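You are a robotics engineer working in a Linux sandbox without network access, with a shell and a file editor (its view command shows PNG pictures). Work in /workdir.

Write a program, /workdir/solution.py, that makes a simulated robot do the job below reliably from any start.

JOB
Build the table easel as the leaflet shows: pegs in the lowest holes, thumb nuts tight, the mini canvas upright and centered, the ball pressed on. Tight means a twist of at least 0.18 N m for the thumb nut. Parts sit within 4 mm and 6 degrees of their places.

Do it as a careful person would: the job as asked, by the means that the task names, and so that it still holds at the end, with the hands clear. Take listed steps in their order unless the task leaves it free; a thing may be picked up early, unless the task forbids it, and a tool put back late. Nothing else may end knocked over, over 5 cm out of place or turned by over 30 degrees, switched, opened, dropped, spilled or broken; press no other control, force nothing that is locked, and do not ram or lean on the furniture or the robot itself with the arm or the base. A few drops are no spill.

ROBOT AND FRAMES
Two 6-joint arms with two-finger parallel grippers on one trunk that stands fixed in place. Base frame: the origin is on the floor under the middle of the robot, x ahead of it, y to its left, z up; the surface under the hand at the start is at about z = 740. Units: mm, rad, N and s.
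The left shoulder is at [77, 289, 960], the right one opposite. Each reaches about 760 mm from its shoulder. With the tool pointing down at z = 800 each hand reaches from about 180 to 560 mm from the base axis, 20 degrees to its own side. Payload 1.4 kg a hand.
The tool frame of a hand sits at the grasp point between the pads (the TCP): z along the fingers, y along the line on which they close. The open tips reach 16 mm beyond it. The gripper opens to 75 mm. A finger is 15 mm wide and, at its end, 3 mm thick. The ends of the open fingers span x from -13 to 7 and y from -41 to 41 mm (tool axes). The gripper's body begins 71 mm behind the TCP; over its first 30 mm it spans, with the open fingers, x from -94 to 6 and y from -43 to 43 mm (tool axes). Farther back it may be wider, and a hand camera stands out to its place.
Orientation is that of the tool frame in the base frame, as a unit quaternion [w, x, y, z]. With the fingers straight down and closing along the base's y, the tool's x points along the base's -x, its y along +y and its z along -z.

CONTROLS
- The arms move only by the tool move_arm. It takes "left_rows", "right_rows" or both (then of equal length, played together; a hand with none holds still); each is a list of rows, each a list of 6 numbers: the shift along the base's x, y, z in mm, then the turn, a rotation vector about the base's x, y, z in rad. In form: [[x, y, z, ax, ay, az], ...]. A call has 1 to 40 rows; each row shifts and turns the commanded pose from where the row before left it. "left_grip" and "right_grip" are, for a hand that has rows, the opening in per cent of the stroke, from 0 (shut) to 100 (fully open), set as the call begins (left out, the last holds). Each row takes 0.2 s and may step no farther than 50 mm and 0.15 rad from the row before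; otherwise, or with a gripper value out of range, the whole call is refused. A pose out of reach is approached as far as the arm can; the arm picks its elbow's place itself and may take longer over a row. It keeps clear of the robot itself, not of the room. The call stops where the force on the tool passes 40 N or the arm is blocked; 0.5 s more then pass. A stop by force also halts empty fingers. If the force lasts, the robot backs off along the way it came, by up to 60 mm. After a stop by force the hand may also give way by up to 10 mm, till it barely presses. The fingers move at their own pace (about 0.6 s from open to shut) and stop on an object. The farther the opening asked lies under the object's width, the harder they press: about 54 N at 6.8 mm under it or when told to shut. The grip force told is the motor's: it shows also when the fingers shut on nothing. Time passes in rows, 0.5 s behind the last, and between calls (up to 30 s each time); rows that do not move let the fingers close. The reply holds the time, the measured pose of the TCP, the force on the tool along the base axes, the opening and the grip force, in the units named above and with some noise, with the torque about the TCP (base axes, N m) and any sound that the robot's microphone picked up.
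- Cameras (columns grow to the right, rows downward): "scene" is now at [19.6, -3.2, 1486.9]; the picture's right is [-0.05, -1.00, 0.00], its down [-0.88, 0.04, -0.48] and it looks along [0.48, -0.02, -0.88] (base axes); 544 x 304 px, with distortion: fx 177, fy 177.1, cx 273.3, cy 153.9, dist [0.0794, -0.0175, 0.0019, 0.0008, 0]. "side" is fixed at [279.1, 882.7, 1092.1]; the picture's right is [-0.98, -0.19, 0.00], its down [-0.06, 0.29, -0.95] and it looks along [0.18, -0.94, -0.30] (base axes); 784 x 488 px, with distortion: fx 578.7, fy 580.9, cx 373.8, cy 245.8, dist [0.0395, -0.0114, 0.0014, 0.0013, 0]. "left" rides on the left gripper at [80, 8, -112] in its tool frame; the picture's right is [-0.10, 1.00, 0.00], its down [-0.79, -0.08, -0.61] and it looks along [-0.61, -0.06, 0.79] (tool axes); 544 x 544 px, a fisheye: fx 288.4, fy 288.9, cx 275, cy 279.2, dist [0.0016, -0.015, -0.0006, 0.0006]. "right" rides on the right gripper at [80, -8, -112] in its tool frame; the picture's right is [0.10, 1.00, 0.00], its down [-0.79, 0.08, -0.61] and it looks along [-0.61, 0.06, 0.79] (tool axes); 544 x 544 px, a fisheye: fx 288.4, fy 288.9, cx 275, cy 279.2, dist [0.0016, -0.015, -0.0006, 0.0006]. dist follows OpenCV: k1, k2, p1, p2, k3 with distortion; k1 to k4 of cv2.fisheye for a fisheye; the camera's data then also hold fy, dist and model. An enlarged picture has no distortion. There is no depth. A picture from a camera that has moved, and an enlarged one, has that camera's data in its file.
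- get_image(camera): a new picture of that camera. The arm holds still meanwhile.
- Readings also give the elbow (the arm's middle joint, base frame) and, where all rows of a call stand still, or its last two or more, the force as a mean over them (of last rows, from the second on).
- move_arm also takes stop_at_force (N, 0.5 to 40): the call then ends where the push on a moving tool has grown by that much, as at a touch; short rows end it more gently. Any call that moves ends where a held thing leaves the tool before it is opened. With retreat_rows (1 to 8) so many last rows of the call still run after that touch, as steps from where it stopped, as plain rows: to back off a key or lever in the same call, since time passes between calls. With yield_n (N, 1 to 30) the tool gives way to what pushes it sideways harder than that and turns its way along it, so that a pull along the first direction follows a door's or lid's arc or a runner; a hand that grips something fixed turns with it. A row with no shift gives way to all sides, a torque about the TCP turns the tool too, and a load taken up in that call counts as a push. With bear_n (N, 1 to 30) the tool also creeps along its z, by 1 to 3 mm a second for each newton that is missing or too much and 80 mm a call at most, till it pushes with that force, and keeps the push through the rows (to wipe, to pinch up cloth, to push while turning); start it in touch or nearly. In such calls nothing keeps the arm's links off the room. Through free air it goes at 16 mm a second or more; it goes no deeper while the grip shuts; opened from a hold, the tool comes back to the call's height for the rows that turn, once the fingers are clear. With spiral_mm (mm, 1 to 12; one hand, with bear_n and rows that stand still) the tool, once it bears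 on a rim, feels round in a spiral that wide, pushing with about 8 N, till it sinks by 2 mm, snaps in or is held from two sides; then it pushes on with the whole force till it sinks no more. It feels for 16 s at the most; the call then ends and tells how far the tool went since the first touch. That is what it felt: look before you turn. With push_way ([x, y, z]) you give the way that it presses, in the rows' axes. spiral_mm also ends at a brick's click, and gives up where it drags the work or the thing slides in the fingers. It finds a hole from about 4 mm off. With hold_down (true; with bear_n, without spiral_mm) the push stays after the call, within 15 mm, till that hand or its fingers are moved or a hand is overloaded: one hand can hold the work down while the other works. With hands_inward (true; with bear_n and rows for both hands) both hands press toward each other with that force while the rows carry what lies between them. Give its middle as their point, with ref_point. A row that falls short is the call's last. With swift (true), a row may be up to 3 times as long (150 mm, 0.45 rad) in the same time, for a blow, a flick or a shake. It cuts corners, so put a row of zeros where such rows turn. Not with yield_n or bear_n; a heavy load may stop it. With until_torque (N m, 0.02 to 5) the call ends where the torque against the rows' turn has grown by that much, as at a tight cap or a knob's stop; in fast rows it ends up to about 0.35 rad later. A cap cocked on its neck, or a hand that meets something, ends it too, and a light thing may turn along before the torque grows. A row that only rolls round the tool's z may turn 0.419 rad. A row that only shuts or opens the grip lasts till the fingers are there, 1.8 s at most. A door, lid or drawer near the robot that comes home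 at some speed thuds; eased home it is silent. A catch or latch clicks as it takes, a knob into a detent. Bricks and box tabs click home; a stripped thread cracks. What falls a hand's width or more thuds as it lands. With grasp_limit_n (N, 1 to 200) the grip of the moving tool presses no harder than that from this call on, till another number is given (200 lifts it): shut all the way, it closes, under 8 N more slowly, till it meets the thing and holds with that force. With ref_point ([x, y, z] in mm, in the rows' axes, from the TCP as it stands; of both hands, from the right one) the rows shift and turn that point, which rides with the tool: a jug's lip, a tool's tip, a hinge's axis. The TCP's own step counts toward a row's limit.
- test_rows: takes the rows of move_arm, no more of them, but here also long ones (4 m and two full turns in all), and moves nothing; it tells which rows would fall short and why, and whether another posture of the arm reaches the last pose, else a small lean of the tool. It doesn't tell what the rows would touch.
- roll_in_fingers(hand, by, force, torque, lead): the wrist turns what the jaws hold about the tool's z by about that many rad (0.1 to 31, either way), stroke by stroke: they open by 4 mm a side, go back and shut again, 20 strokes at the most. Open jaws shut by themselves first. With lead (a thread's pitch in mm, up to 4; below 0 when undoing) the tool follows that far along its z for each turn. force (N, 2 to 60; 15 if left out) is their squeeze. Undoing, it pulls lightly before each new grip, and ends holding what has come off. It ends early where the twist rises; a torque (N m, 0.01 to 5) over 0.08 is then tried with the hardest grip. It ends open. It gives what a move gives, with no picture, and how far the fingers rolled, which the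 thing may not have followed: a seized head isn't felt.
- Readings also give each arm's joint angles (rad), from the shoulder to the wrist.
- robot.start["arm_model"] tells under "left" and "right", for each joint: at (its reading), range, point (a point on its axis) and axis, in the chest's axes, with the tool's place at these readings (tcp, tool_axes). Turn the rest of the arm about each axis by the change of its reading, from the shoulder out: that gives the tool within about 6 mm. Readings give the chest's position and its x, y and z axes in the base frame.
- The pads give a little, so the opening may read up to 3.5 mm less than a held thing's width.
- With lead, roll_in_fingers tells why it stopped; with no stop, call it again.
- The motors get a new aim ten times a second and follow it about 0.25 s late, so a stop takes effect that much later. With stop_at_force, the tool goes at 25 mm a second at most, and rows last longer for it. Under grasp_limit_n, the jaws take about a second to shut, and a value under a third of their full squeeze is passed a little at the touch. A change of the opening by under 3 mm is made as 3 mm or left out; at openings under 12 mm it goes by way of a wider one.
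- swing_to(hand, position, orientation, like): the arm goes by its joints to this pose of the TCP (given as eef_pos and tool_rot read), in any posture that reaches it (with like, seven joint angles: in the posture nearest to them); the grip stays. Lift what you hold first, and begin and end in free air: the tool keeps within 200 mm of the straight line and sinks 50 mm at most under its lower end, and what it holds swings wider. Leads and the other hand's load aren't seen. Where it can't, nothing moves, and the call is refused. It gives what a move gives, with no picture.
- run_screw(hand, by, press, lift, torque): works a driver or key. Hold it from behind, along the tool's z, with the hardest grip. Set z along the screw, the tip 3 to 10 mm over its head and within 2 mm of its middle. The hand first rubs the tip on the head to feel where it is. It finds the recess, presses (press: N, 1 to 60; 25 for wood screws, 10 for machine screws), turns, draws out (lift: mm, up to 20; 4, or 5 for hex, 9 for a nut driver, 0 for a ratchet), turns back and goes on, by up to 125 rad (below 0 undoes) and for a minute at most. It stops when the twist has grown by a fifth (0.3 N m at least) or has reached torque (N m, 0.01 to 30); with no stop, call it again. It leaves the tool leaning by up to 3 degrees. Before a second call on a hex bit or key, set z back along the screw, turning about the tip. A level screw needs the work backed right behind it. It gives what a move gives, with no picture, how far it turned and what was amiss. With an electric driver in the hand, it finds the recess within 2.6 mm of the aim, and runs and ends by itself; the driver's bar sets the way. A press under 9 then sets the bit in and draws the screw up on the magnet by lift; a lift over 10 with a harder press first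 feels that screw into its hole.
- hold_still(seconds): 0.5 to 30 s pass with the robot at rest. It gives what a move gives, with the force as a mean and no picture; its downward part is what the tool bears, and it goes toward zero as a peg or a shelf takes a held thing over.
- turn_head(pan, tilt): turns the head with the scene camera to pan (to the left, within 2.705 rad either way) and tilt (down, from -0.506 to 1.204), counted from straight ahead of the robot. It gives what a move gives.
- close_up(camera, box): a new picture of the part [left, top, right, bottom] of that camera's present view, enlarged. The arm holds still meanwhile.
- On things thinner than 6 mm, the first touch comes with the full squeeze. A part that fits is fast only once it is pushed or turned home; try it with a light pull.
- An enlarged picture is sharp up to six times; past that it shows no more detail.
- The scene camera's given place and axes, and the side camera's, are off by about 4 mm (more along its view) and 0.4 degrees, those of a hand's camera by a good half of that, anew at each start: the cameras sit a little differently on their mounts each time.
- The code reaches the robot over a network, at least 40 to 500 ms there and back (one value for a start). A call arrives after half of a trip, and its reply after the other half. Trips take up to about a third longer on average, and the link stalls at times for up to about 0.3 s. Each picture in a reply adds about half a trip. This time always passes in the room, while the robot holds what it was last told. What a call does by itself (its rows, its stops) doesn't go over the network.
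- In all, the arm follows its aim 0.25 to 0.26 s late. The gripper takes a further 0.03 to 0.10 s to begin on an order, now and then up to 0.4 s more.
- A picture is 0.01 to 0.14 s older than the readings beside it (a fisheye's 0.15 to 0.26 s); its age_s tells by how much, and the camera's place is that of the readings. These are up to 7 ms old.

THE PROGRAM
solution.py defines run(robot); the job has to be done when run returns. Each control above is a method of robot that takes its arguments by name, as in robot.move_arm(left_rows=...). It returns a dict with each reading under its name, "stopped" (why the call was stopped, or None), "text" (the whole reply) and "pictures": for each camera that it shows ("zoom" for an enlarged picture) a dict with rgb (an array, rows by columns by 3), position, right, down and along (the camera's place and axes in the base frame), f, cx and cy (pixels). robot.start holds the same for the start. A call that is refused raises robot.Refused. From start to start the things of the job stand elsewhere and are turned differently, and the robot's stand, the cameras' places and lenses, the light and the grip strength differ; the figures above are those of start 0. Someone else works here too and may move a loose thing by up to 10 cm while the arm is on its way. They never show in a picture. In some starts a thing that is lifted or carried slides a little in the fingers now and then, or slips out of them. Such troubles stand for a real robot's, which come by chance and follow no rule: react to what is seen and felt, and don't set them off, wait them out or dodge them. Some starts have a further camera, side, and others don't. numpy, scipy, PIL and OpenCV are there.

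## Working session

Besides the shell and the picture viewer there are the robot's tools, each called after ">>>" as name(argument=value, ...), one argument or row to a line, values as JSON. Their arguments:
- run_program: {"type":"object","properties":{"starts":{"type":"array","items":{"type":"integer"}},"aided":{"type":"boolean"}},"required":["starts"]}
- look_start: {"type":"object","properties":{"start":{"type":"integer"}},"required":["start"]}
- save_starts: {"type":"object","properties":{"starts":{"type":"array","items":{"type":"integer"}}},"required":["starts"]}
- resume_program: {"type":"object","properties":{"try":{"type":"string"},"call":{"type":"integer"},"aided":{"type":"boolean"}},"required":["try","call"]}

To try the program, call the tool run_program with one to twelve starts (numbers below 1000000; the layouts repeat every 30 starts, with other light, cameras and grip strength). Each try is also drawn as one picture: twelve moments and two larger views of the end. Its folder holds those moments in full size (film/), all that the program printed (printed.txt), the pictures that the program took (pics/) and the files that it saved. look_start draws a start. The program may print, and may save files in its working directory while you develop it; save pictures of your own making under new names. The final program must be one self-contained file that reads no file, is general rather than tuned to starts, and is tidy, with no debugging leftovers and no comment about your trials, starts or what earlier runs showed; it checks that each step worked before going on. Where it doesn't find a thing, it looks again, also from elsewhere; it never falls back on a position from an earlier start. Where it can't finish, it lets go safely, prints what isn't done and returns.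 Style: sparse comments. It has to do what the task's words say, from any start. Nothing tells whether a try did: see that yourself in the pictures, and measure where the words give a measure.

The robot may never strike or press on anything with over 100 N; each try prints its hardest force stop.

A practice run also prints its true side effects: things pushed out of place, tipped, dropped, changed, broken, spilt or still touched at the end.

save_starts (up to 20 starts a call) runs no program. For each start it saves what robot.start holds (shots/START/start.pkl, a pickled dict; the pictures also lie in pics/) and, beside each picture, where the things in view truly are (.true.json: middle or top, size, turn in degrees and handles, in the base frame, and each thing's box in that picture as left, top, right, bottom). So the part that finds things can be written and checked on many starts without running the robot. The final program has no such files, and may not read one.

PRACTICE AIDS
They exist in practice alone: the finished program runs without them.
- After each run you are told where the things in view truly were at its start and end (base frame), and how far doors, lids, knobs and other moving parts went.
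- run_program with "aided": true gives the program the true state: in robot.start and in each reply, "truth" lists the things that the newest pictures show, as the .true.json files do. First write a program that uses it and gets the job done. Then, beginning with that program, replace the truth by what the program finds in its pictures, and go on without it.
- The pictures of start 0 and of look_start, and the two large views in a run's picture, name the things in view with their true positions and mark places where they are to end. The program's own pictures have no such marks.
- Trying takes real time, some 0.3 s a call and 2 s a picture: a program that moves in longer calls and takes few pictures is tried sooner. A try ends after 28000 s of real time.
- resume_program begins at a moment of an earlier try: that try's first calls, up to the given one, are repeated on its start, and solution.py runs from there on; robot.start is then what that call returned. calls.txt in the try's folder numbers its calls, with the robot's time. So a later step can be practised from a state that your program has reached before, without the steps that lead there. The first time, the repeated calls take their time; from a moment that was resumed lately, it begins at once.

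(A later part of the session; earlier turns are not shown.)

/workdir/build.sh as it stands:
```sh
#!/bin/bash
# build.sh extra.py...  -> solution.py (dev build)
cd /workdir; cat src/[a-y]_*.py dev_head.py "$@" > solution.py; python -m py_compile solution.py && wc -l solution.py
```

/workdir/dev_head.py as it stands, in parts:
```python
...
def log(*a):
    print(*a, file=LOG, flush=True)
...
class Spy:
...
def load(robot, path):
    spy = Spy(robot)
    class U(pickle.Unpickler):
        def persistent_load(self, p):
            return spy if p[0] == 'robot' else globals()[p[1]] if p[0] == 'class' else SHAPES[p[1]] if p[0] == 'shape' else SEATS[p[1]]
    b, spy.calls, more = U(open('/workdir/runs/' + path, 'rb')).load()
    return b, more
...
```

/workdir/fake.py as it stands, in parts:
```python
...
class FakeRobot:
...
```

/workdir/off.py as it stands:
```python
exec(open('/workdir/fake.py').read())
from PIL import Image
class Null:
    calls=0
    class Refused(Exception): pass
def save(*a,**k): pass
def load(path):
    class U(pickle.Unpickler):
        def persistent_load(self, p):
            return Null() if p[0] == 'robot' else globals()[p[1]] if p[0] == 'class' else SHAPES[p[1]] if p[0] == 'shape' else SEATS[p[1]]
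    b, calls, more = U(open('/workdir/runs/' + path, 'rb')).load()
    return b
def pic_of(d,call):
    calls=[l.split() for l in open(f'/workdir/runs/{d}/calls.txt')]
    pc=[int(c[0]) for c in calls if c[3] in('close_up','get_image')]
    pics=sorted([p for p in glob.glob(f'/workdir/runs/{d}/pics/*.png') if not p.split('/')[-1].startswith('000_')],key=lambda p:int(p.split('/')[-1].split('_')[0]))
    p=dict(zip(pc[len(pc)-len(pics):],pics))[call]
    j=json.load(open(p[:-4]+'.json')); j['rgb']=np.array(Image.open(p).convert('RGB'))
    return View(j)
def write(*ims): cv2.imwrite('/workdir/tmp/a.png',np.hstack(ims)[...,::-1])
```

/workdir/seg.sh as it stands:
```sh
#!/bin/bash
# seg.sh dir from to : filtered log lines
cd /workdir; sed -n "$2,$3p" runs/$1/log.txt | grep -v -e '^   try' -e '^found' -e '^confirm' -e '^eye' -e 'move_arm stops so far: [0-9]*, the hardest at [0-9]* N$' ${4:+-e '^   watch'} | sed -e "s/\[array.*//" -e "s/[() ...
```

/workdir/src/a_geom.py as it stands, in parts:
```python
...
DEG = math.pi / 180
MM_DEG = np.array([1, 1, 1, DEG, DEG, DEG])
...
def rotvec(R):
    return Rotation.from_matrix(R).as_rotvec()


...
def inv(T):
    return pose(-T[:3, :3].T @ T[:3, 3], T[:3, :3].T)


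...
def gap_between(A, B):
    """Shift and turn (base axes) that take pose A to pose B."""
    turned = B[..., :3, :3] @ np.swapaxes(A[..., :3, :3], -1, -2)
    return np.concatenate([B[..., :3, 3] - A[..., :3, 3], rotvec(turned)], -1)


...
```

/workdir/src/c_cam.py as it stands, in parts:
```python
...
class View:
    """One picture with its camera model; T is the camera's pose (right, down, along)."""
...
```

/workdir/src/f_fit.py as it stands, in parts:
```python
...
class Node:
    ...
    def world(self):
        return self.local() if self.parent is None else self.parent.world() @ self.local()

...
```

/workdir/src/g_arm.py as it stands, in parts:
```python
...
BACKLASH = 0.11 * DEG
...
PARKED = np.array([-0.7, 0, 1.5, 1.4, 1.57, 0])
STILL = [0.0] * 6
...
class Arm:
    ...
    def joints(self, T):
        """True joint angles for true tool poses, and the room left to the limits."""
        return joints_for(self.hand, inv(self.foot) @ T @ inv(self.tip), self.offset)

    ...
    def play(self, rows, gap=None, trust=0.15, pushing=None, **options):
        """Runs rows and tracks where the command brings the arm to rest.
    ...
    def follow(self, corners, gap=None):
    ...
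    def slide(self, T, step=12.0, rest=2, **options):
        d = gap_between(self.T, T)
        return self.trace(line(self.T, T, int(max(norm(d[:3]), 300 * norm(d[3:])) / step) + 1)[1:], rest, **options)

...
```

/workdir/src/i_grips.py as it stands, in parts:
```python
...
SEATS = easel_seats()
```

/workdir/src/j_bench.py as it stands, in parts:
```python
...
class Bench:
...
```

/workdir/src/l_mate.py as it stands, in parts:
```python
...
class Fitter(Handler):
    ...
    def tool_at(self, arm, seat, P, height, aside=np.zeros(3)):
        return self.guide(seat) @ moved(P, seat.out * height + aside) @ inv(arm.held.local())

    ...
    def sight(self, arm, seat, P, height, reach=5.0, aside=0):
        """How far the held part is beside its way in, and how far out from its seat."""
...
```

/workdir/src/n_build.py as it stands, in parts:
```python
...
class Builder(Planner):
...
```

View /workdir/tmp/a.png

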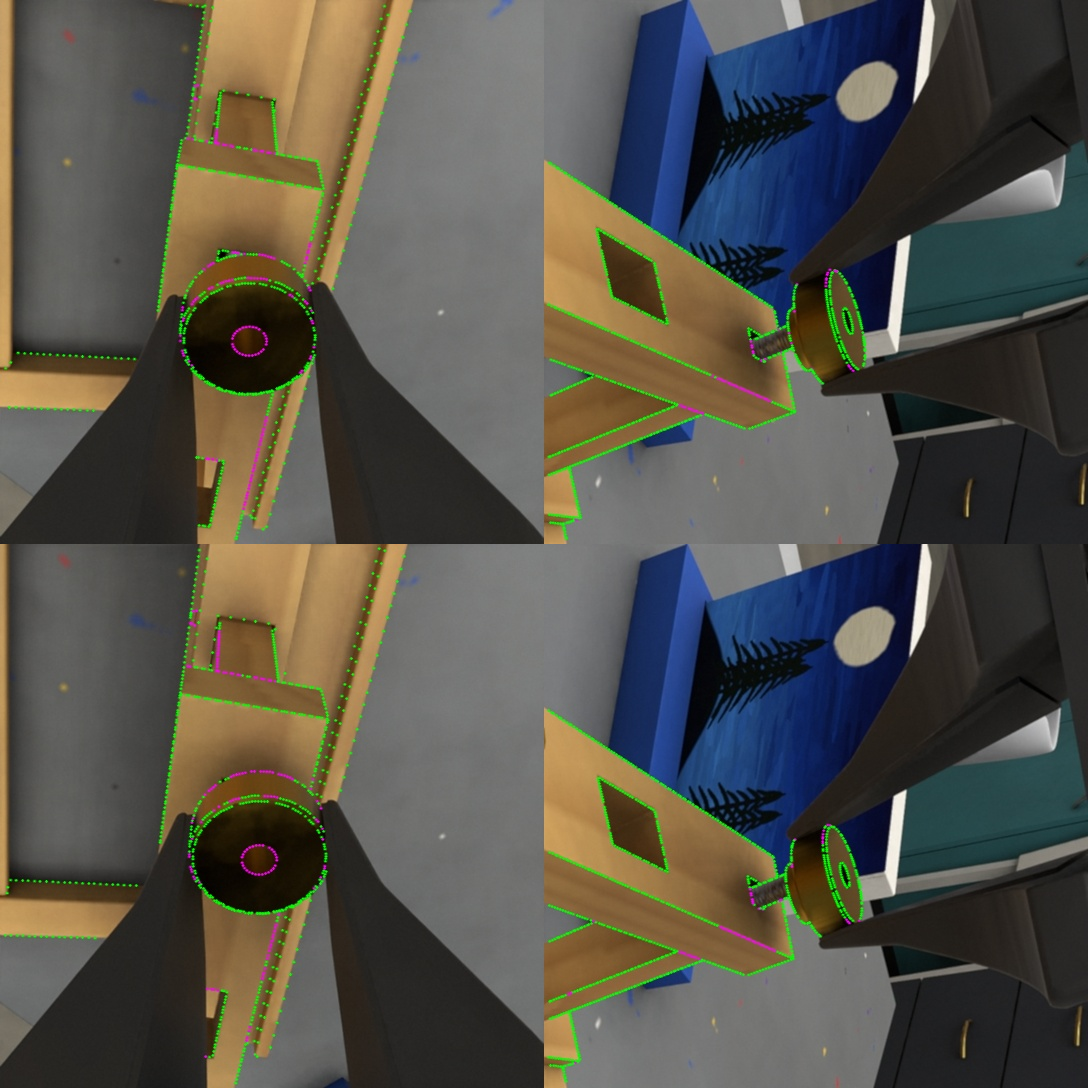

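```bash
cd /workdir && cat > x12.py <<'E'
def run(robot):
    b, more = load(robot, '033_start6/state_7h.pkl'); P = more['P']; seat = SEATS[7]
    arm = next(a for a in b.arms if a.held)
    log('q', arm.hand, arm.q, arm.joints(arm.T)[1], 'bias', arm.bias / MM_DEG, arm.bias_at)
    for rep in range(2):
        for h in (12, 8, 4.5, 3, 2.2, 1.5):
            T = b.tool_at(arm, seat, P, 11.6 + h)
            arm.slide(T, 5, 1, trust=0.6)
            e0 = gap_between(T, arm.T)[:3]; a = gap_between(arm.aim, arm.read)[:3]; f = arm.force; r0 = arm.read
            arm.play([STILL] * 5)
            log(h, 'err', e0, 'read-aim', a, 'F', f, 'creep', gap_between(r0, arm.read)[:3], 'slack', round(arm.slack / BACKLASH, 1))
            if h < 5:
                T1 = arm.T; b.sight(arm, seat, P, 11.6); log('    jump tool', gap_between(T1, arm.T)[:3], 'target', gap_between(T, b.tool_at(arm, seat, P, 11.6 + h))[:3])
        arm.slide(b.tool_at(arm, seat, P, 11.6 + 17), 5, 0, trust=0)
E
./build.sh x12.py
```

```text
2598 solution.py
```

>>> resume_program(
  try="033_start6",
  call=491,
)

```text
start 6: the program ran to its end; ended at 1277 s after 47 calls; force stops 0; side effects: kit easel nut1 is still touched; picture: runs/034_start6/film.png
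truly, at the start (base frame, mm): easel base middle [547.0, 183.0, 764.0], turned 2.0 degrees; easel upright middle [468.0, 400.0, 748.0], turned 5.0 degrees; ledge peg middle [367.0, 24.0, 747.0], turned 24.0 degrees; easel upright middle [515.0, 436.0, 748.0], turned 0.0 degrees; ledge peg middle [493.0, -357.0, 747.0], turned -157.0 degrees; canvas ledge middle [523.0, 4.0, 750.0], turned -1.0 degrees; cross rail middle [538.0, -120.0, 748.0], turned -6.0 degrees; easel mast middle [397.0, 387.0, 746.0], turned -3.0 degrees; mini canvas middle [614.0, 456.0, 821.0], turned -71.0 degrees; canvas clamp middle [665.0, -205.0, 753.0], turned -130.0 degrees; thumb nut middle [589.0, -60.0, 747.0], turned 115.0 degrees; thumb nut middle [684.0, -13.0, 747.0], turned -173.0 degrees; mast ball middle [358.0, -62.0, 751.0], turned 40.0 degrees; wine charm box middle [430.0, -640.0, 753.0], turned -82.0 degrees; peg holder middle [410.0, -200.0, 755.0], turned -90.0 degrees; varnish jar middle [430.0, -740.0, 760.0], turned -90.0 degrees
truly, at the end (base frame, mm): easel base middle [482.0, 109.0, 764.0], turned 46.0 degrees; easel upright middle [444.0, 55.0, 848.0], turned 44.0 degrees; ledge peg middle [453.0, 47.0, 803.0], turned 49.0 degrees; easel upright middle [535.0, 148.0, 848.0], turned 46.0 degrees; ledge peg middle [543.0, 140.0, 803.0], turned 51.0 degrees; canvas ledge middle [503.0, 88.0, 821.0], turned 46.0 degrees; cross rail middle [481.0, 110.0, 916.0], turned 46.0 degrees; easel mast middle [397.0, 387.0, 746.0], turned -3.0 degrees; mini canvas middle [614.0, 456.0, 821.0], turned -71.0 degrees; canvas clamp middle [665.0, -205.0, 753.0], turned -130.0 degrees; thumb nut middle [434.0, 65.0, 931.0], turned 137.0 degrees; thumb nut middle [497.0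, 76.0, 951.0], turned 41.0 degrees; mast ball middle [358.0, -62.0, 751.0], turned 40.0 degrees; peg holder middle [410.0, -200.0, 755.0], turned -90.0 degrees; leaflet middle [856.0, 4.0, 873.0], turned -90.0 degrees
```

```bash
cd /workdir && d=$(ls runs | tail -1); ./seg.sh $d 1 200 1 | grep -v sight
```

```text
q left [0.19 0.6 1.11 1.3 1.47 1.79] 0.2587436053244869 bias [ 0.97 -0.38 0.47 0.29 0.16 -0. ] [0.19 0.6 1.11 1.3 1.47 1.79]
12 err [-1.44 5.57 -3. ] read-aim [ 0.16 1.15 -0.65] F [ 3.7 -1.7 0.7] creep [0. 0. 0.] slack -1.0
8 err [-34.66 -58.05 -5.86] read-aim [-13.87 -25.82 -0.69] F [ 1.8 -1.3 -0.1] creep [-0.1 0. 0. ] slack -1.0
 # 627 move_arm left hand out of reach approached as far as the arm can: row 18 row 18: joint 6 at its end 1 is at the shoulder; short by 3.0 mm and 0.035 rad
4.5 err [-33.87 -59.4 0.31] read-aim [0. 0. 0.] F [-2.1 2.3 -1.2] creep [ 0. -0.1 0. ] slack 0.9
 jump tool [2.78 0.44 1.62] target [-0.93 1.34 -0.41]
 # 631 move_arm left hand out of reach approached as far as the arm can: row 12 row 12: joint 6 at its end 1 is at the shoulder; short by 3.0 mm and 0.035 rad
3 err [-36.39 -65.98 2.02] read-aim [0. 0. 0.] F [ 2.8 -1. 0.6] creep [-0.1 0. 0. ] slack -1.0
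 jump tool [ 2.84 -2.02 0.04] target [ 0.11 -0.17 0.56]
 # 635 move_arm left hand out of reach approached as far as the arm can: row 4 row 4: joint 6 at its end 1 is at the shoulder; short by 3.0 mm and 0.035 rad
2.2 err [-35.45 -68.59 3.53] read-aim [0. 0. 0.] F [ 1.8 0.1 -0.2] creep [-0.1 0.1 -0.1] slack -1.0
 jump tool [ 2.62 -2.11 0.3 ] target [-0.02 -0.01 -0.04]
 # 639 move_arm left hand out of reach approached as far as the arm can: row 2 row 2: joint 6 at its end 1 is at the shoulder; short by 3.0 mm and 0.035 rad
1.5 err [-32.78 -70.26 4.95] read-aim [0. 0. 0.] F [-1.7 2.3 -0.9] creep [0.1 0. 0. ] slack -0.9
 jump tool [ 2.02 -2.06 0.41] target [-0.1 -0.08 -0.07]
 # 643 move_arm left hand out of reach approached as far as the arm can: row 4 row 4: joint 6 at its end 1 is at the shoulder; short by 3.0 mm and 0.035 rad
 # 644 move_arm left hand out of reach approached as far as the arm can: row 4 row 4: joint 6 at its end 1 is at the shoulder; short by 3.0 mm and 0.035 rad
12 err [-31.59 -75.98 -4.96] read-aim [0. 0. 0.] F [-1.4 1.6 -1.5] creep [0. 0. 0.] slack -0.7
 # 646 move_arm left hand out of reach approached as far as the arm can: row 2 row 2: joint 6 at its end 1 is at the shoulder; short by 3.0 mm and 0.035 rad
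8 err [-32.89 -74.99 -1.25] read-aim [0. 0. 0.] F [ 2.3 -1.5 -0.2] creep [0. 0. 0.] slack -1.0
 # 648 move_arm left hand out of reach approached as far as the arm can: row 2 row 2: joint 6 at its end 1 is at the shoulder; short by 3.0 mm and 0.035 rad
4.5 err [-34.52 -73.48 1.53] read-aim [0. 0. 0.] F [ 1.5 -1.8 0.3] creep [0. 0. 0.] slack -0.7
 jump tool [ 2.24 -2.21 -0.2 ] target [0.21 0.24 0.02]
 # 652 move_arm left hand out of reach approached as far as the arm can: row 4 row 4: joint 6 at its end 1 is at the shoulder; short by 4.0 mm and 0.035 rad
3 err [-33.54 -76.91 3.57] read-aim [0. 0. 0.] F [ 2. -1.4 1. ] creep [-0.1 0. -0.2] slack -0.7
 jump tool [ 2.59 -1.83 0.08] target [ 0.01 -0.15 -0.04]
 # 656 move_arm left hand out of reach approached as far as the arm can: row 8 row 8: joint 6 at its end 1 is at the shoulder; short by 3.0 mm and 0.035 rad
2.2 err [-34.27 -82.09 3.98] read-aim [0. 0. 0.] F [ 1.4 -1.6 0.2] creep [0.1 0. 0.2] slack -0.7
 jump tool [ 2.25 -2.25 0. ] target [-0.3 0.02 -0. ]
 # 660 move_arm left hand out of reach approached as far as the arm can: row 2 row 2: joint 6 at its end 1 is at the shoulder; short by 3.0 mm and 0.035 rad
1.5 err [-31.98 -83.8 6.05] read-aim [0. 0. 0.] F [-1.5 1.5 -0.5] creep [0.1 0. 0. ] slack -0.1
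 jump tool [ 2.81 -1.47 1.03] target [ 0.09 0.28 -0.11]
 # 664 move_arm left hand out of reach approached as far as the arm can: row 4 row 4: joint 6 at its end 1 is at the shoulder; short by 3.0 mm and 0.035 rad
```

```bash
cd /workdir && cat > tmp/t.py <<'E'
exec(open('/workdir/off.py').read())
for s in (0,1,2,5,6,7):
    b=Bench(FakeRobot(s)); print(s,[(a.told_mount[:3,3].round(2),rotvec(a.told_mount[:3,:3]).round(3)) for a in b.arms])
b=load('033_start6/state_7h.pkl'); print([(a.told_mount[:3,3].round(2),rotvec(a.told_mount[:3,:3]).round(3)) for a in b.arms])
a=b.arms[0]; print(a.slack/BACKLASH, a.bias, a.T, a.tool.world())
E
python tmp/t.py; grep -c "SAVED 7h" runs/033_start6/log.txt; cat $(ls runs/034_start6/pics/*zoom.json | tail -4) | cut -c1-400
```

```text
0 [(array([  79.58,    8.95, -112.32]), array([-0.5 , -0.55,  1.6 ])), (array([  79.83,   -8.14, -111.33]), array([-0.53, -0.48,  1.41]))]
1 [(array([  78.89,    8.99, -112.49]), array([-0.5 , -0.55,  1.6 ])), (array([  80.22,   -8.17, -111.05]), array([-0.53, -0.48,  1.42]))]
2 [(array([  80.44,    8.89, -112.48]), array([-0.5 , -0.55,  1.6 ])), (array([  78.88,   -8.41, -111.13]), array([-0.54, -0.48,  1.41]))]
5 [(array([  80.14,    8.51, -112.46]), array([-0.5 , -0.55,  1.6 ])), (array([  78.9 ,   -8.63, -111.15]), array([-0.53, -0.48,  1.42]))]
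6 [(array([  78.62,    6.47, -112.42]), array([-0.5 , -0.55,  1.6 ])), (array([  79.88,   -6.61, -110.95]), array([-0.54, -0.48,  1.42]))]
7 [(array([  78.21,    6.57, -112.04]), array([-0.5 , -0.55,  1.6 ])), (array([  80.26,   -7.25, -111.17]), array([-0.54, -0.48,  1.42]))]
[(array([  78.62,    6.47, -112.42]), array([-0.5 , -0.55,  1.6 ])), (array([  79.88,   -6.61, -110.95]), array([-0.54, -0.48,  1.42]))]
-1.0 [ 0.97 -0.38  0.47  0.01  0.   -0.  ] [[  0.    -0.99   0.12 522.35]
 [ -0.99  -0.02  -0.11 162.5 ]
 [  0.12  -0.12  -0.99 972.7 ]
 [  0.     0.     0.     1.  ]] [[  0.    -0.99   0.12 522.35]
 [ -0.99  -0.02  -0.11 162.5 ]
 [  0.12  -0.12  -0.99 972.7 ]
 [  0.     0.     0.     1.  ]]
2
{"position": [521.9, 93.6, 1102.9], "right": [0.3494, -0.9318, 0.0979], "down": [-0.8916, -0.2986, 0.3407], "along": [-0.2882, -0.2063, -0.9351], "f": 376.9, "cx": 464.6, "cy": 536.2, "age_s": 0.175}{"position": [392.0, -97.8, 1046.4], "right": [0.3719, 0.2185, 0.9022], "down": [0.5304, -0.8477, -0.0133], "along": [0.7619, 0.4834, -0.4311], "f": 979.0, "cx": 206.6, "cy": 864.0, "age_s": 0.175}{"po
```

```bash
cd /workdir && cat > x12.py <<'E'
def run(robot):
    b = Builder(Spy(robot))
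    for arm in b.arms:
        log(arm.hand, 'start', arm.told_mount[:3, 3], rotvec(arm.told_mount[:3, :3]) / DEG)
        for d in ([0, 0, 0, 0, 0, 0], [0, 0, 0, 0, 0, 1.5], [0, 0, 0, 0, 0, -1.5], [0.4, 0, 0, -0.8, 0.6, 0], [0.4, 0.3, 0, -1.4, -0.6, 1]):
            arm.follow([PARKED + d])
            r = robot.get_image(camera=arm.hand); v = View(r['pictures'][arm.hand]); M = inv(arm.read) @ v.T
            log(M[:3, 3], rotvec(M[:3, :3]) / DEG, [k for k in r if k != 'pictures'] if not any(d) else '')
        arm.follow([PARKED])
E
./build.sh x12.py
```

```text
2593 solution.py
```

>>> run_program(
  starts=[6],
  aided=true,
)

```text
start 6: the program ran to its end; ended at 77 s after 24 calls; force stops 0; side effects: none; picture: runs/035_start6/film.png
truly, at the start (base frame, mm): easel base middle [547.0, 183.0, 764.0], turned 2.0 degrees; easel upright middle [468.0, 400.0, 748.0], turned 5.0 degrees; ledge peg middle [367.0, 24.0, 747.0], turned 24.0 degrees; easel upright middle [515.0, 436.0, 748.0], turned 0.0 degrees; ledge peg middle [493.0, -357.0, 747.0], turned -157.0 degrees; canvas ledge middle [523.0, 4.0, 750.0], turned -1.0 degrees; cross rail middle [538.0, -120.0, 748.0], turned -6.0 degrees; easel mast middle [397.0, 387.0, 746.0], turned -3.0 degrees; mini canvas middle [614.0, 456.0, 821.0], turned -71.0 degrees; canvas clamp middle [665.0, -205.0, 753.0], turned -130.0 degrees; thumb nut middle [589.0, -60.0, 747.0], turned 115.0 degrees; thumb nut middle [684.0, -13.0, 747.0], turned -173.0 degrees; mast ball middle [358.0, -62.0, 751.0], turned 40.0 degrees; wine charm box middle [430.0, -640.0, 753.0], turned -82.0 degrees; peg holder middle [410.0, -200.0, 755.0], turned -90.0 degrees; varnish jar middle [430.0, -740.0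, 760.0], turned -90.0 degrees
truly, at the end (base frame, mm): easel base middle [547.0, 183.0, 764.0], turned 2.0 degrees; easel upright middle [468.0, 400.0, 748.0], turned 5.0 degrees; ledge peg middle [367.0, 24.0, 747.0], turned 24.0 degrees; easel upright middle [515.0, 436.0, 748.0], turned 0.0 degrees; ledge peg middle [493.0, -357.0, 747.0], turned -157.0 degrees; canvas ledge middle [523.0, 4.0, 750.0], turned -1.0 degrees; cross rail middle [538.0, -120.0, 748.0], turned -6.0 degrees; easel mast middle [397.0, 387.0, 746.0], turned -3.0 degrees; mini canvas middle [614.0, 456.0, 821.0], turned -71.0 degrees; canvas clamp middle [665.0, -205.0, 753.0], turned -130.0 degrees; thumb nut middle [589.0, -60.0, 747.0], turned 115.0 degrees; thumb nut middle [684.0, -13.0, 747.0], turned -173.0 degrees; mast ball middle [358.0, -62.0, 751.0], turned 40.0 degrees; wine charm box middle [430.0, -640.0, 753.0], turned -82.0 degrees; varnish jar middle [430.0, -740.0, 760.0], turned -90.0 degrees; peg holder middle [410.0, -200.0, 755.0], turned -90.0 degrees
```

```bash
cd /workdir && d=$(ls runs | tail -1); cat runs/$d/log.txt
```

```text
left start [  78.62    6.47 -112.42] [-28.41 -31.35  91.79]
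[  79.95    6.08 -112.48] [-28.5  -31.39  91.83] ['stopped', 'text', 'taken', 'truth']
[  80.97    8.11 -112.63] [-28.36 -31.35  91.8 ] 
[  78.18    7.13 -112.8 ] [-28.45 -31.36  91.7 ] 
[  79.1     6.64 -112.74] [-28.57 -31.44  91.75] 
[  80.19    6.57 -111.17] [-28.39 -31.41  91.9 ] 
right start [  79.88   -6.61 -110.95] [-30.74 -27.67  81.07]
[  80.74   -7.33 -111.27] [-30.64 -27.77  81.11] ['stopped', 'text', 'taken', 'truth']
[  80.     -8.4  -111.25] [-30.46 -27.66  81.11] 
[  79.     -6.82 -111.39] [-30.64 -27.75  81.09] 
[  80.63   -7.17 -112.33] [-30.65 -27.71  81.24] 
[  80.54   -8.1  -111.75] [-30.6  -27.79  81.07] 
```

```bash
cd /workdir && wc -l src/*.py && cat build.sh x10.py xall.py dev_head.py
```

```text
    91 src/a_geom.py
    59 src/b_kin.py
    71 src/c_cam.py
   111 src/d_shape.py
    75 src/e_parts.py
   236 src/f_fit.py
   187 src/g_arm.py
   137 src/h_plan.py
    99 src/i_grips.py
   162 src/i_plot.py
   128 src/j_bench.py
   169 src/j_survey.py
   288 src/k_handle.py
   296 src/l_mate.py
    93 src/l_nut.py
   130 src/m_site.py
   174 src/n_build.py
  2506 total
#!/bin/bash
# build.sh extra.py...  -> solution.py (dev build)
cd /workdir; cat src/[a-y]_*.py dev_head.py "$@" > solution.py; python -m py_compile solution.py && wc -l solution.py
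def job(b, first):
    t0 = time.time()
    try:
        if first < -1:
            b.prepare(); save('p', b)
        if first < 0:
            b.persist(b.make_site); save('0', b)
        for n in range(max(first, 0), 12):
            b.persist(b.install, SEATS[n]); save(f'{n + 1}', b)
            log('CLOCK', n, SEATS[n].kind, round(time.time() - t0), round(time.process_time()), judge(b, n))
        b.persist(b.restore_holder); save('r', b)
        for n in (2, 3, 9, 10, 11):
            b.persist(b.check, SEATS[n])
        for a in b.arms: b.park(a)
        log('DONE', round(time.time() - t0), round(time.process_time()))
    except Exception:
        log('FAILED', traceback.format_exc())
    log('VERDICT', *[judge(b, n, n == 0) for n in range(12)])
def run(robot):
    job(Builder(Spy(robot)), -2)

import pickle, time, traceback
LOG = open("log.txt", "w")
np.set_printoptions(precision=2, suppress=True, linewidth=200)
def log(*a):
    print(*a, file=LOG, flush=True)
NAMES={'easel base':'base','easel upright':'upright','ledge peg':'peg','canvas ledge':'ledge','cross rail':'rail','thumb nut':'nut','easel mast':'mast','mini canvas':'canvas','canvas clamp':'clamp','mast ball':'ball','canvas holder':'holder','peg holder':'block'}
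def truth_pose(t):
    T=pose(t['centre'],rot(EZ*t['yaw']*DEG)@rot(EX*t['tilt']*DEG))
    if t['name']=='mini canvas': return T@turn(EX,-math.pi/2)@shift(0,0,-75)
    if t['name']=='ledge peg': T=T@turn(EX,math.pi)
    return T@shift(0,0,-t['size'][2]/2)
def aided(robot, cls=None):
    b = (cls or Planner)(Spy(robot))
    b.things = [new_thing(NAMES[t['name']], truth_pose(t), 1, 1) for t in robot.start['truth'] if t['name'] in NAMES]
    b.of_kind('base')[0].loosen()
    x = b.of_kind('block')[0].T[0, 3] + 340
    b.edge = x - 340 - 95
    b.fixtures = [Node(np.eye(4), shape=Shape(WHITE).solid([(x + a, y, z) for y in (-400, 300) for a, z in ((0, 740), (150, 1010), (250, 740))]).done())]
    for a in b.arms: b.aim_camera(a)
    for a in b.arms: a.follow([PARKED])
    return b

class Spy:
    def __init__(self, robot, calls=0):
        self.__dict__.update(r=robot, calls=calls, start=robot.start, Refused=robot.Refused, last=None, known={})
    def __getattr__(self, name):
        f = getattr(self.r, name)
        def call(**kw):
            self.calls += 1
            r = f(**kw); self.last = r
            if name in ('get_image', 'close_up'):
                for k in {t['name'] for t in r.get('truth', [])}: self.known[k] = [t for t in r['truth'] if t['name'] == k]
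            extra = [l for l in r['text'].split('\n') if not l.startswith(('time', 'left_', 'right_', 'chest', 'head', 'left j', 'right j', 'picture', 'truth', 'stops so far')) and l.strip()]
            if extra and name not in ('get_image', 'close_up'): log('   #', self.calls, name, *extra)
            return r
        return call
class _P(pickle.Pickler):
    def persistent_id(self, o):
        if isinstance(o, Spy): return ('robot',)
        if isinstance(o, type) and globals().get(o.__name__) is o and o.__module__ == __name__: return ('class', o.__name__)
        if isinstance(o, Shape):
            for k, s in SHAPES.items():
                if s is o: return ('shape', k)
        if isinstance(o, Seat): return ('seat', SEATS.index(o))
def save(tag, b, **more):
    with open(f'state_{tag}.pkl', 'wb') as f: _P(f).dump((b, b.robot.calls, more))
    log('SAVED', tag, 'call', b.robot.calls)
def load(robot, path):
    spy = Spy(robot)
    class U(pickle.Unpickler):
        def persistent_load(self, p):
            return spy if p[0] == 'robot' else globals()[p[1]] if p[0] == 'class' else SHAPES[p[1]] if p[0] == 'shape' else SEATS[p[1]]
    b, spy.calls, more = U(open('/workdir/runs/' + path, 'rb')).load()
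    return b, more
def truth(b, *kinds):
    return [(NAMES[t['name']], t['centre'], t['yaw'], t['tilt']) for t in b.robot.get_image(camera='scene')['truth'] if NAMES.get(t['name']) in kinds]
SHOWN = [0]
def show(fit, views):
    ims = []
    for view in views:
        im = view.rgb.copy()
        for t in fit.traces:
            if t.view is not view: continue
            for p, h in zip(t.uv + t.offsets()[:, None] * t.across, t.hit):
                cv2.circle(im, tuple(int(round(c * 16)) for c in p), 12, (0, 255, 0) if h > .3 else (255, 0, 255), -1, cv2.LINE_AA, 4)
        ims.append(cv2.resize(im, (544, 544)) if im.shape[:2] != (544, 544) else im)
    SHOWN[0] += 1
    cv2.imwrite(f'w{SHOWN[0]:03d}.jpg', np.hstack(ims)[..., ::-1]); log('     shown', SHOWN[0])
def judge(b, n, fresh=False):
    if fresh and 'truth' in b.robot.start: b.robot.get_image(camera='scene')
    T = b.robot.known
    if 'easel base' not in T: return ''
    seat = SEATS[n]; t = T['easel base'][0]
    beam = truth_pose(t) @ BEAM
    want = apply(seat.poses[0], SHAPES[seat.kind].centre)
    c = [apply(inv(beam), t['centre']) - want for name, ts in T.items() if NAMES.get(name) == seat.kind for t in ts]
    return f"{seat.kind}{np.round(min(c, key=norm), 0).astype(int).tolist()}".replace(' ', '') if c else seat.kind + '?'
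```

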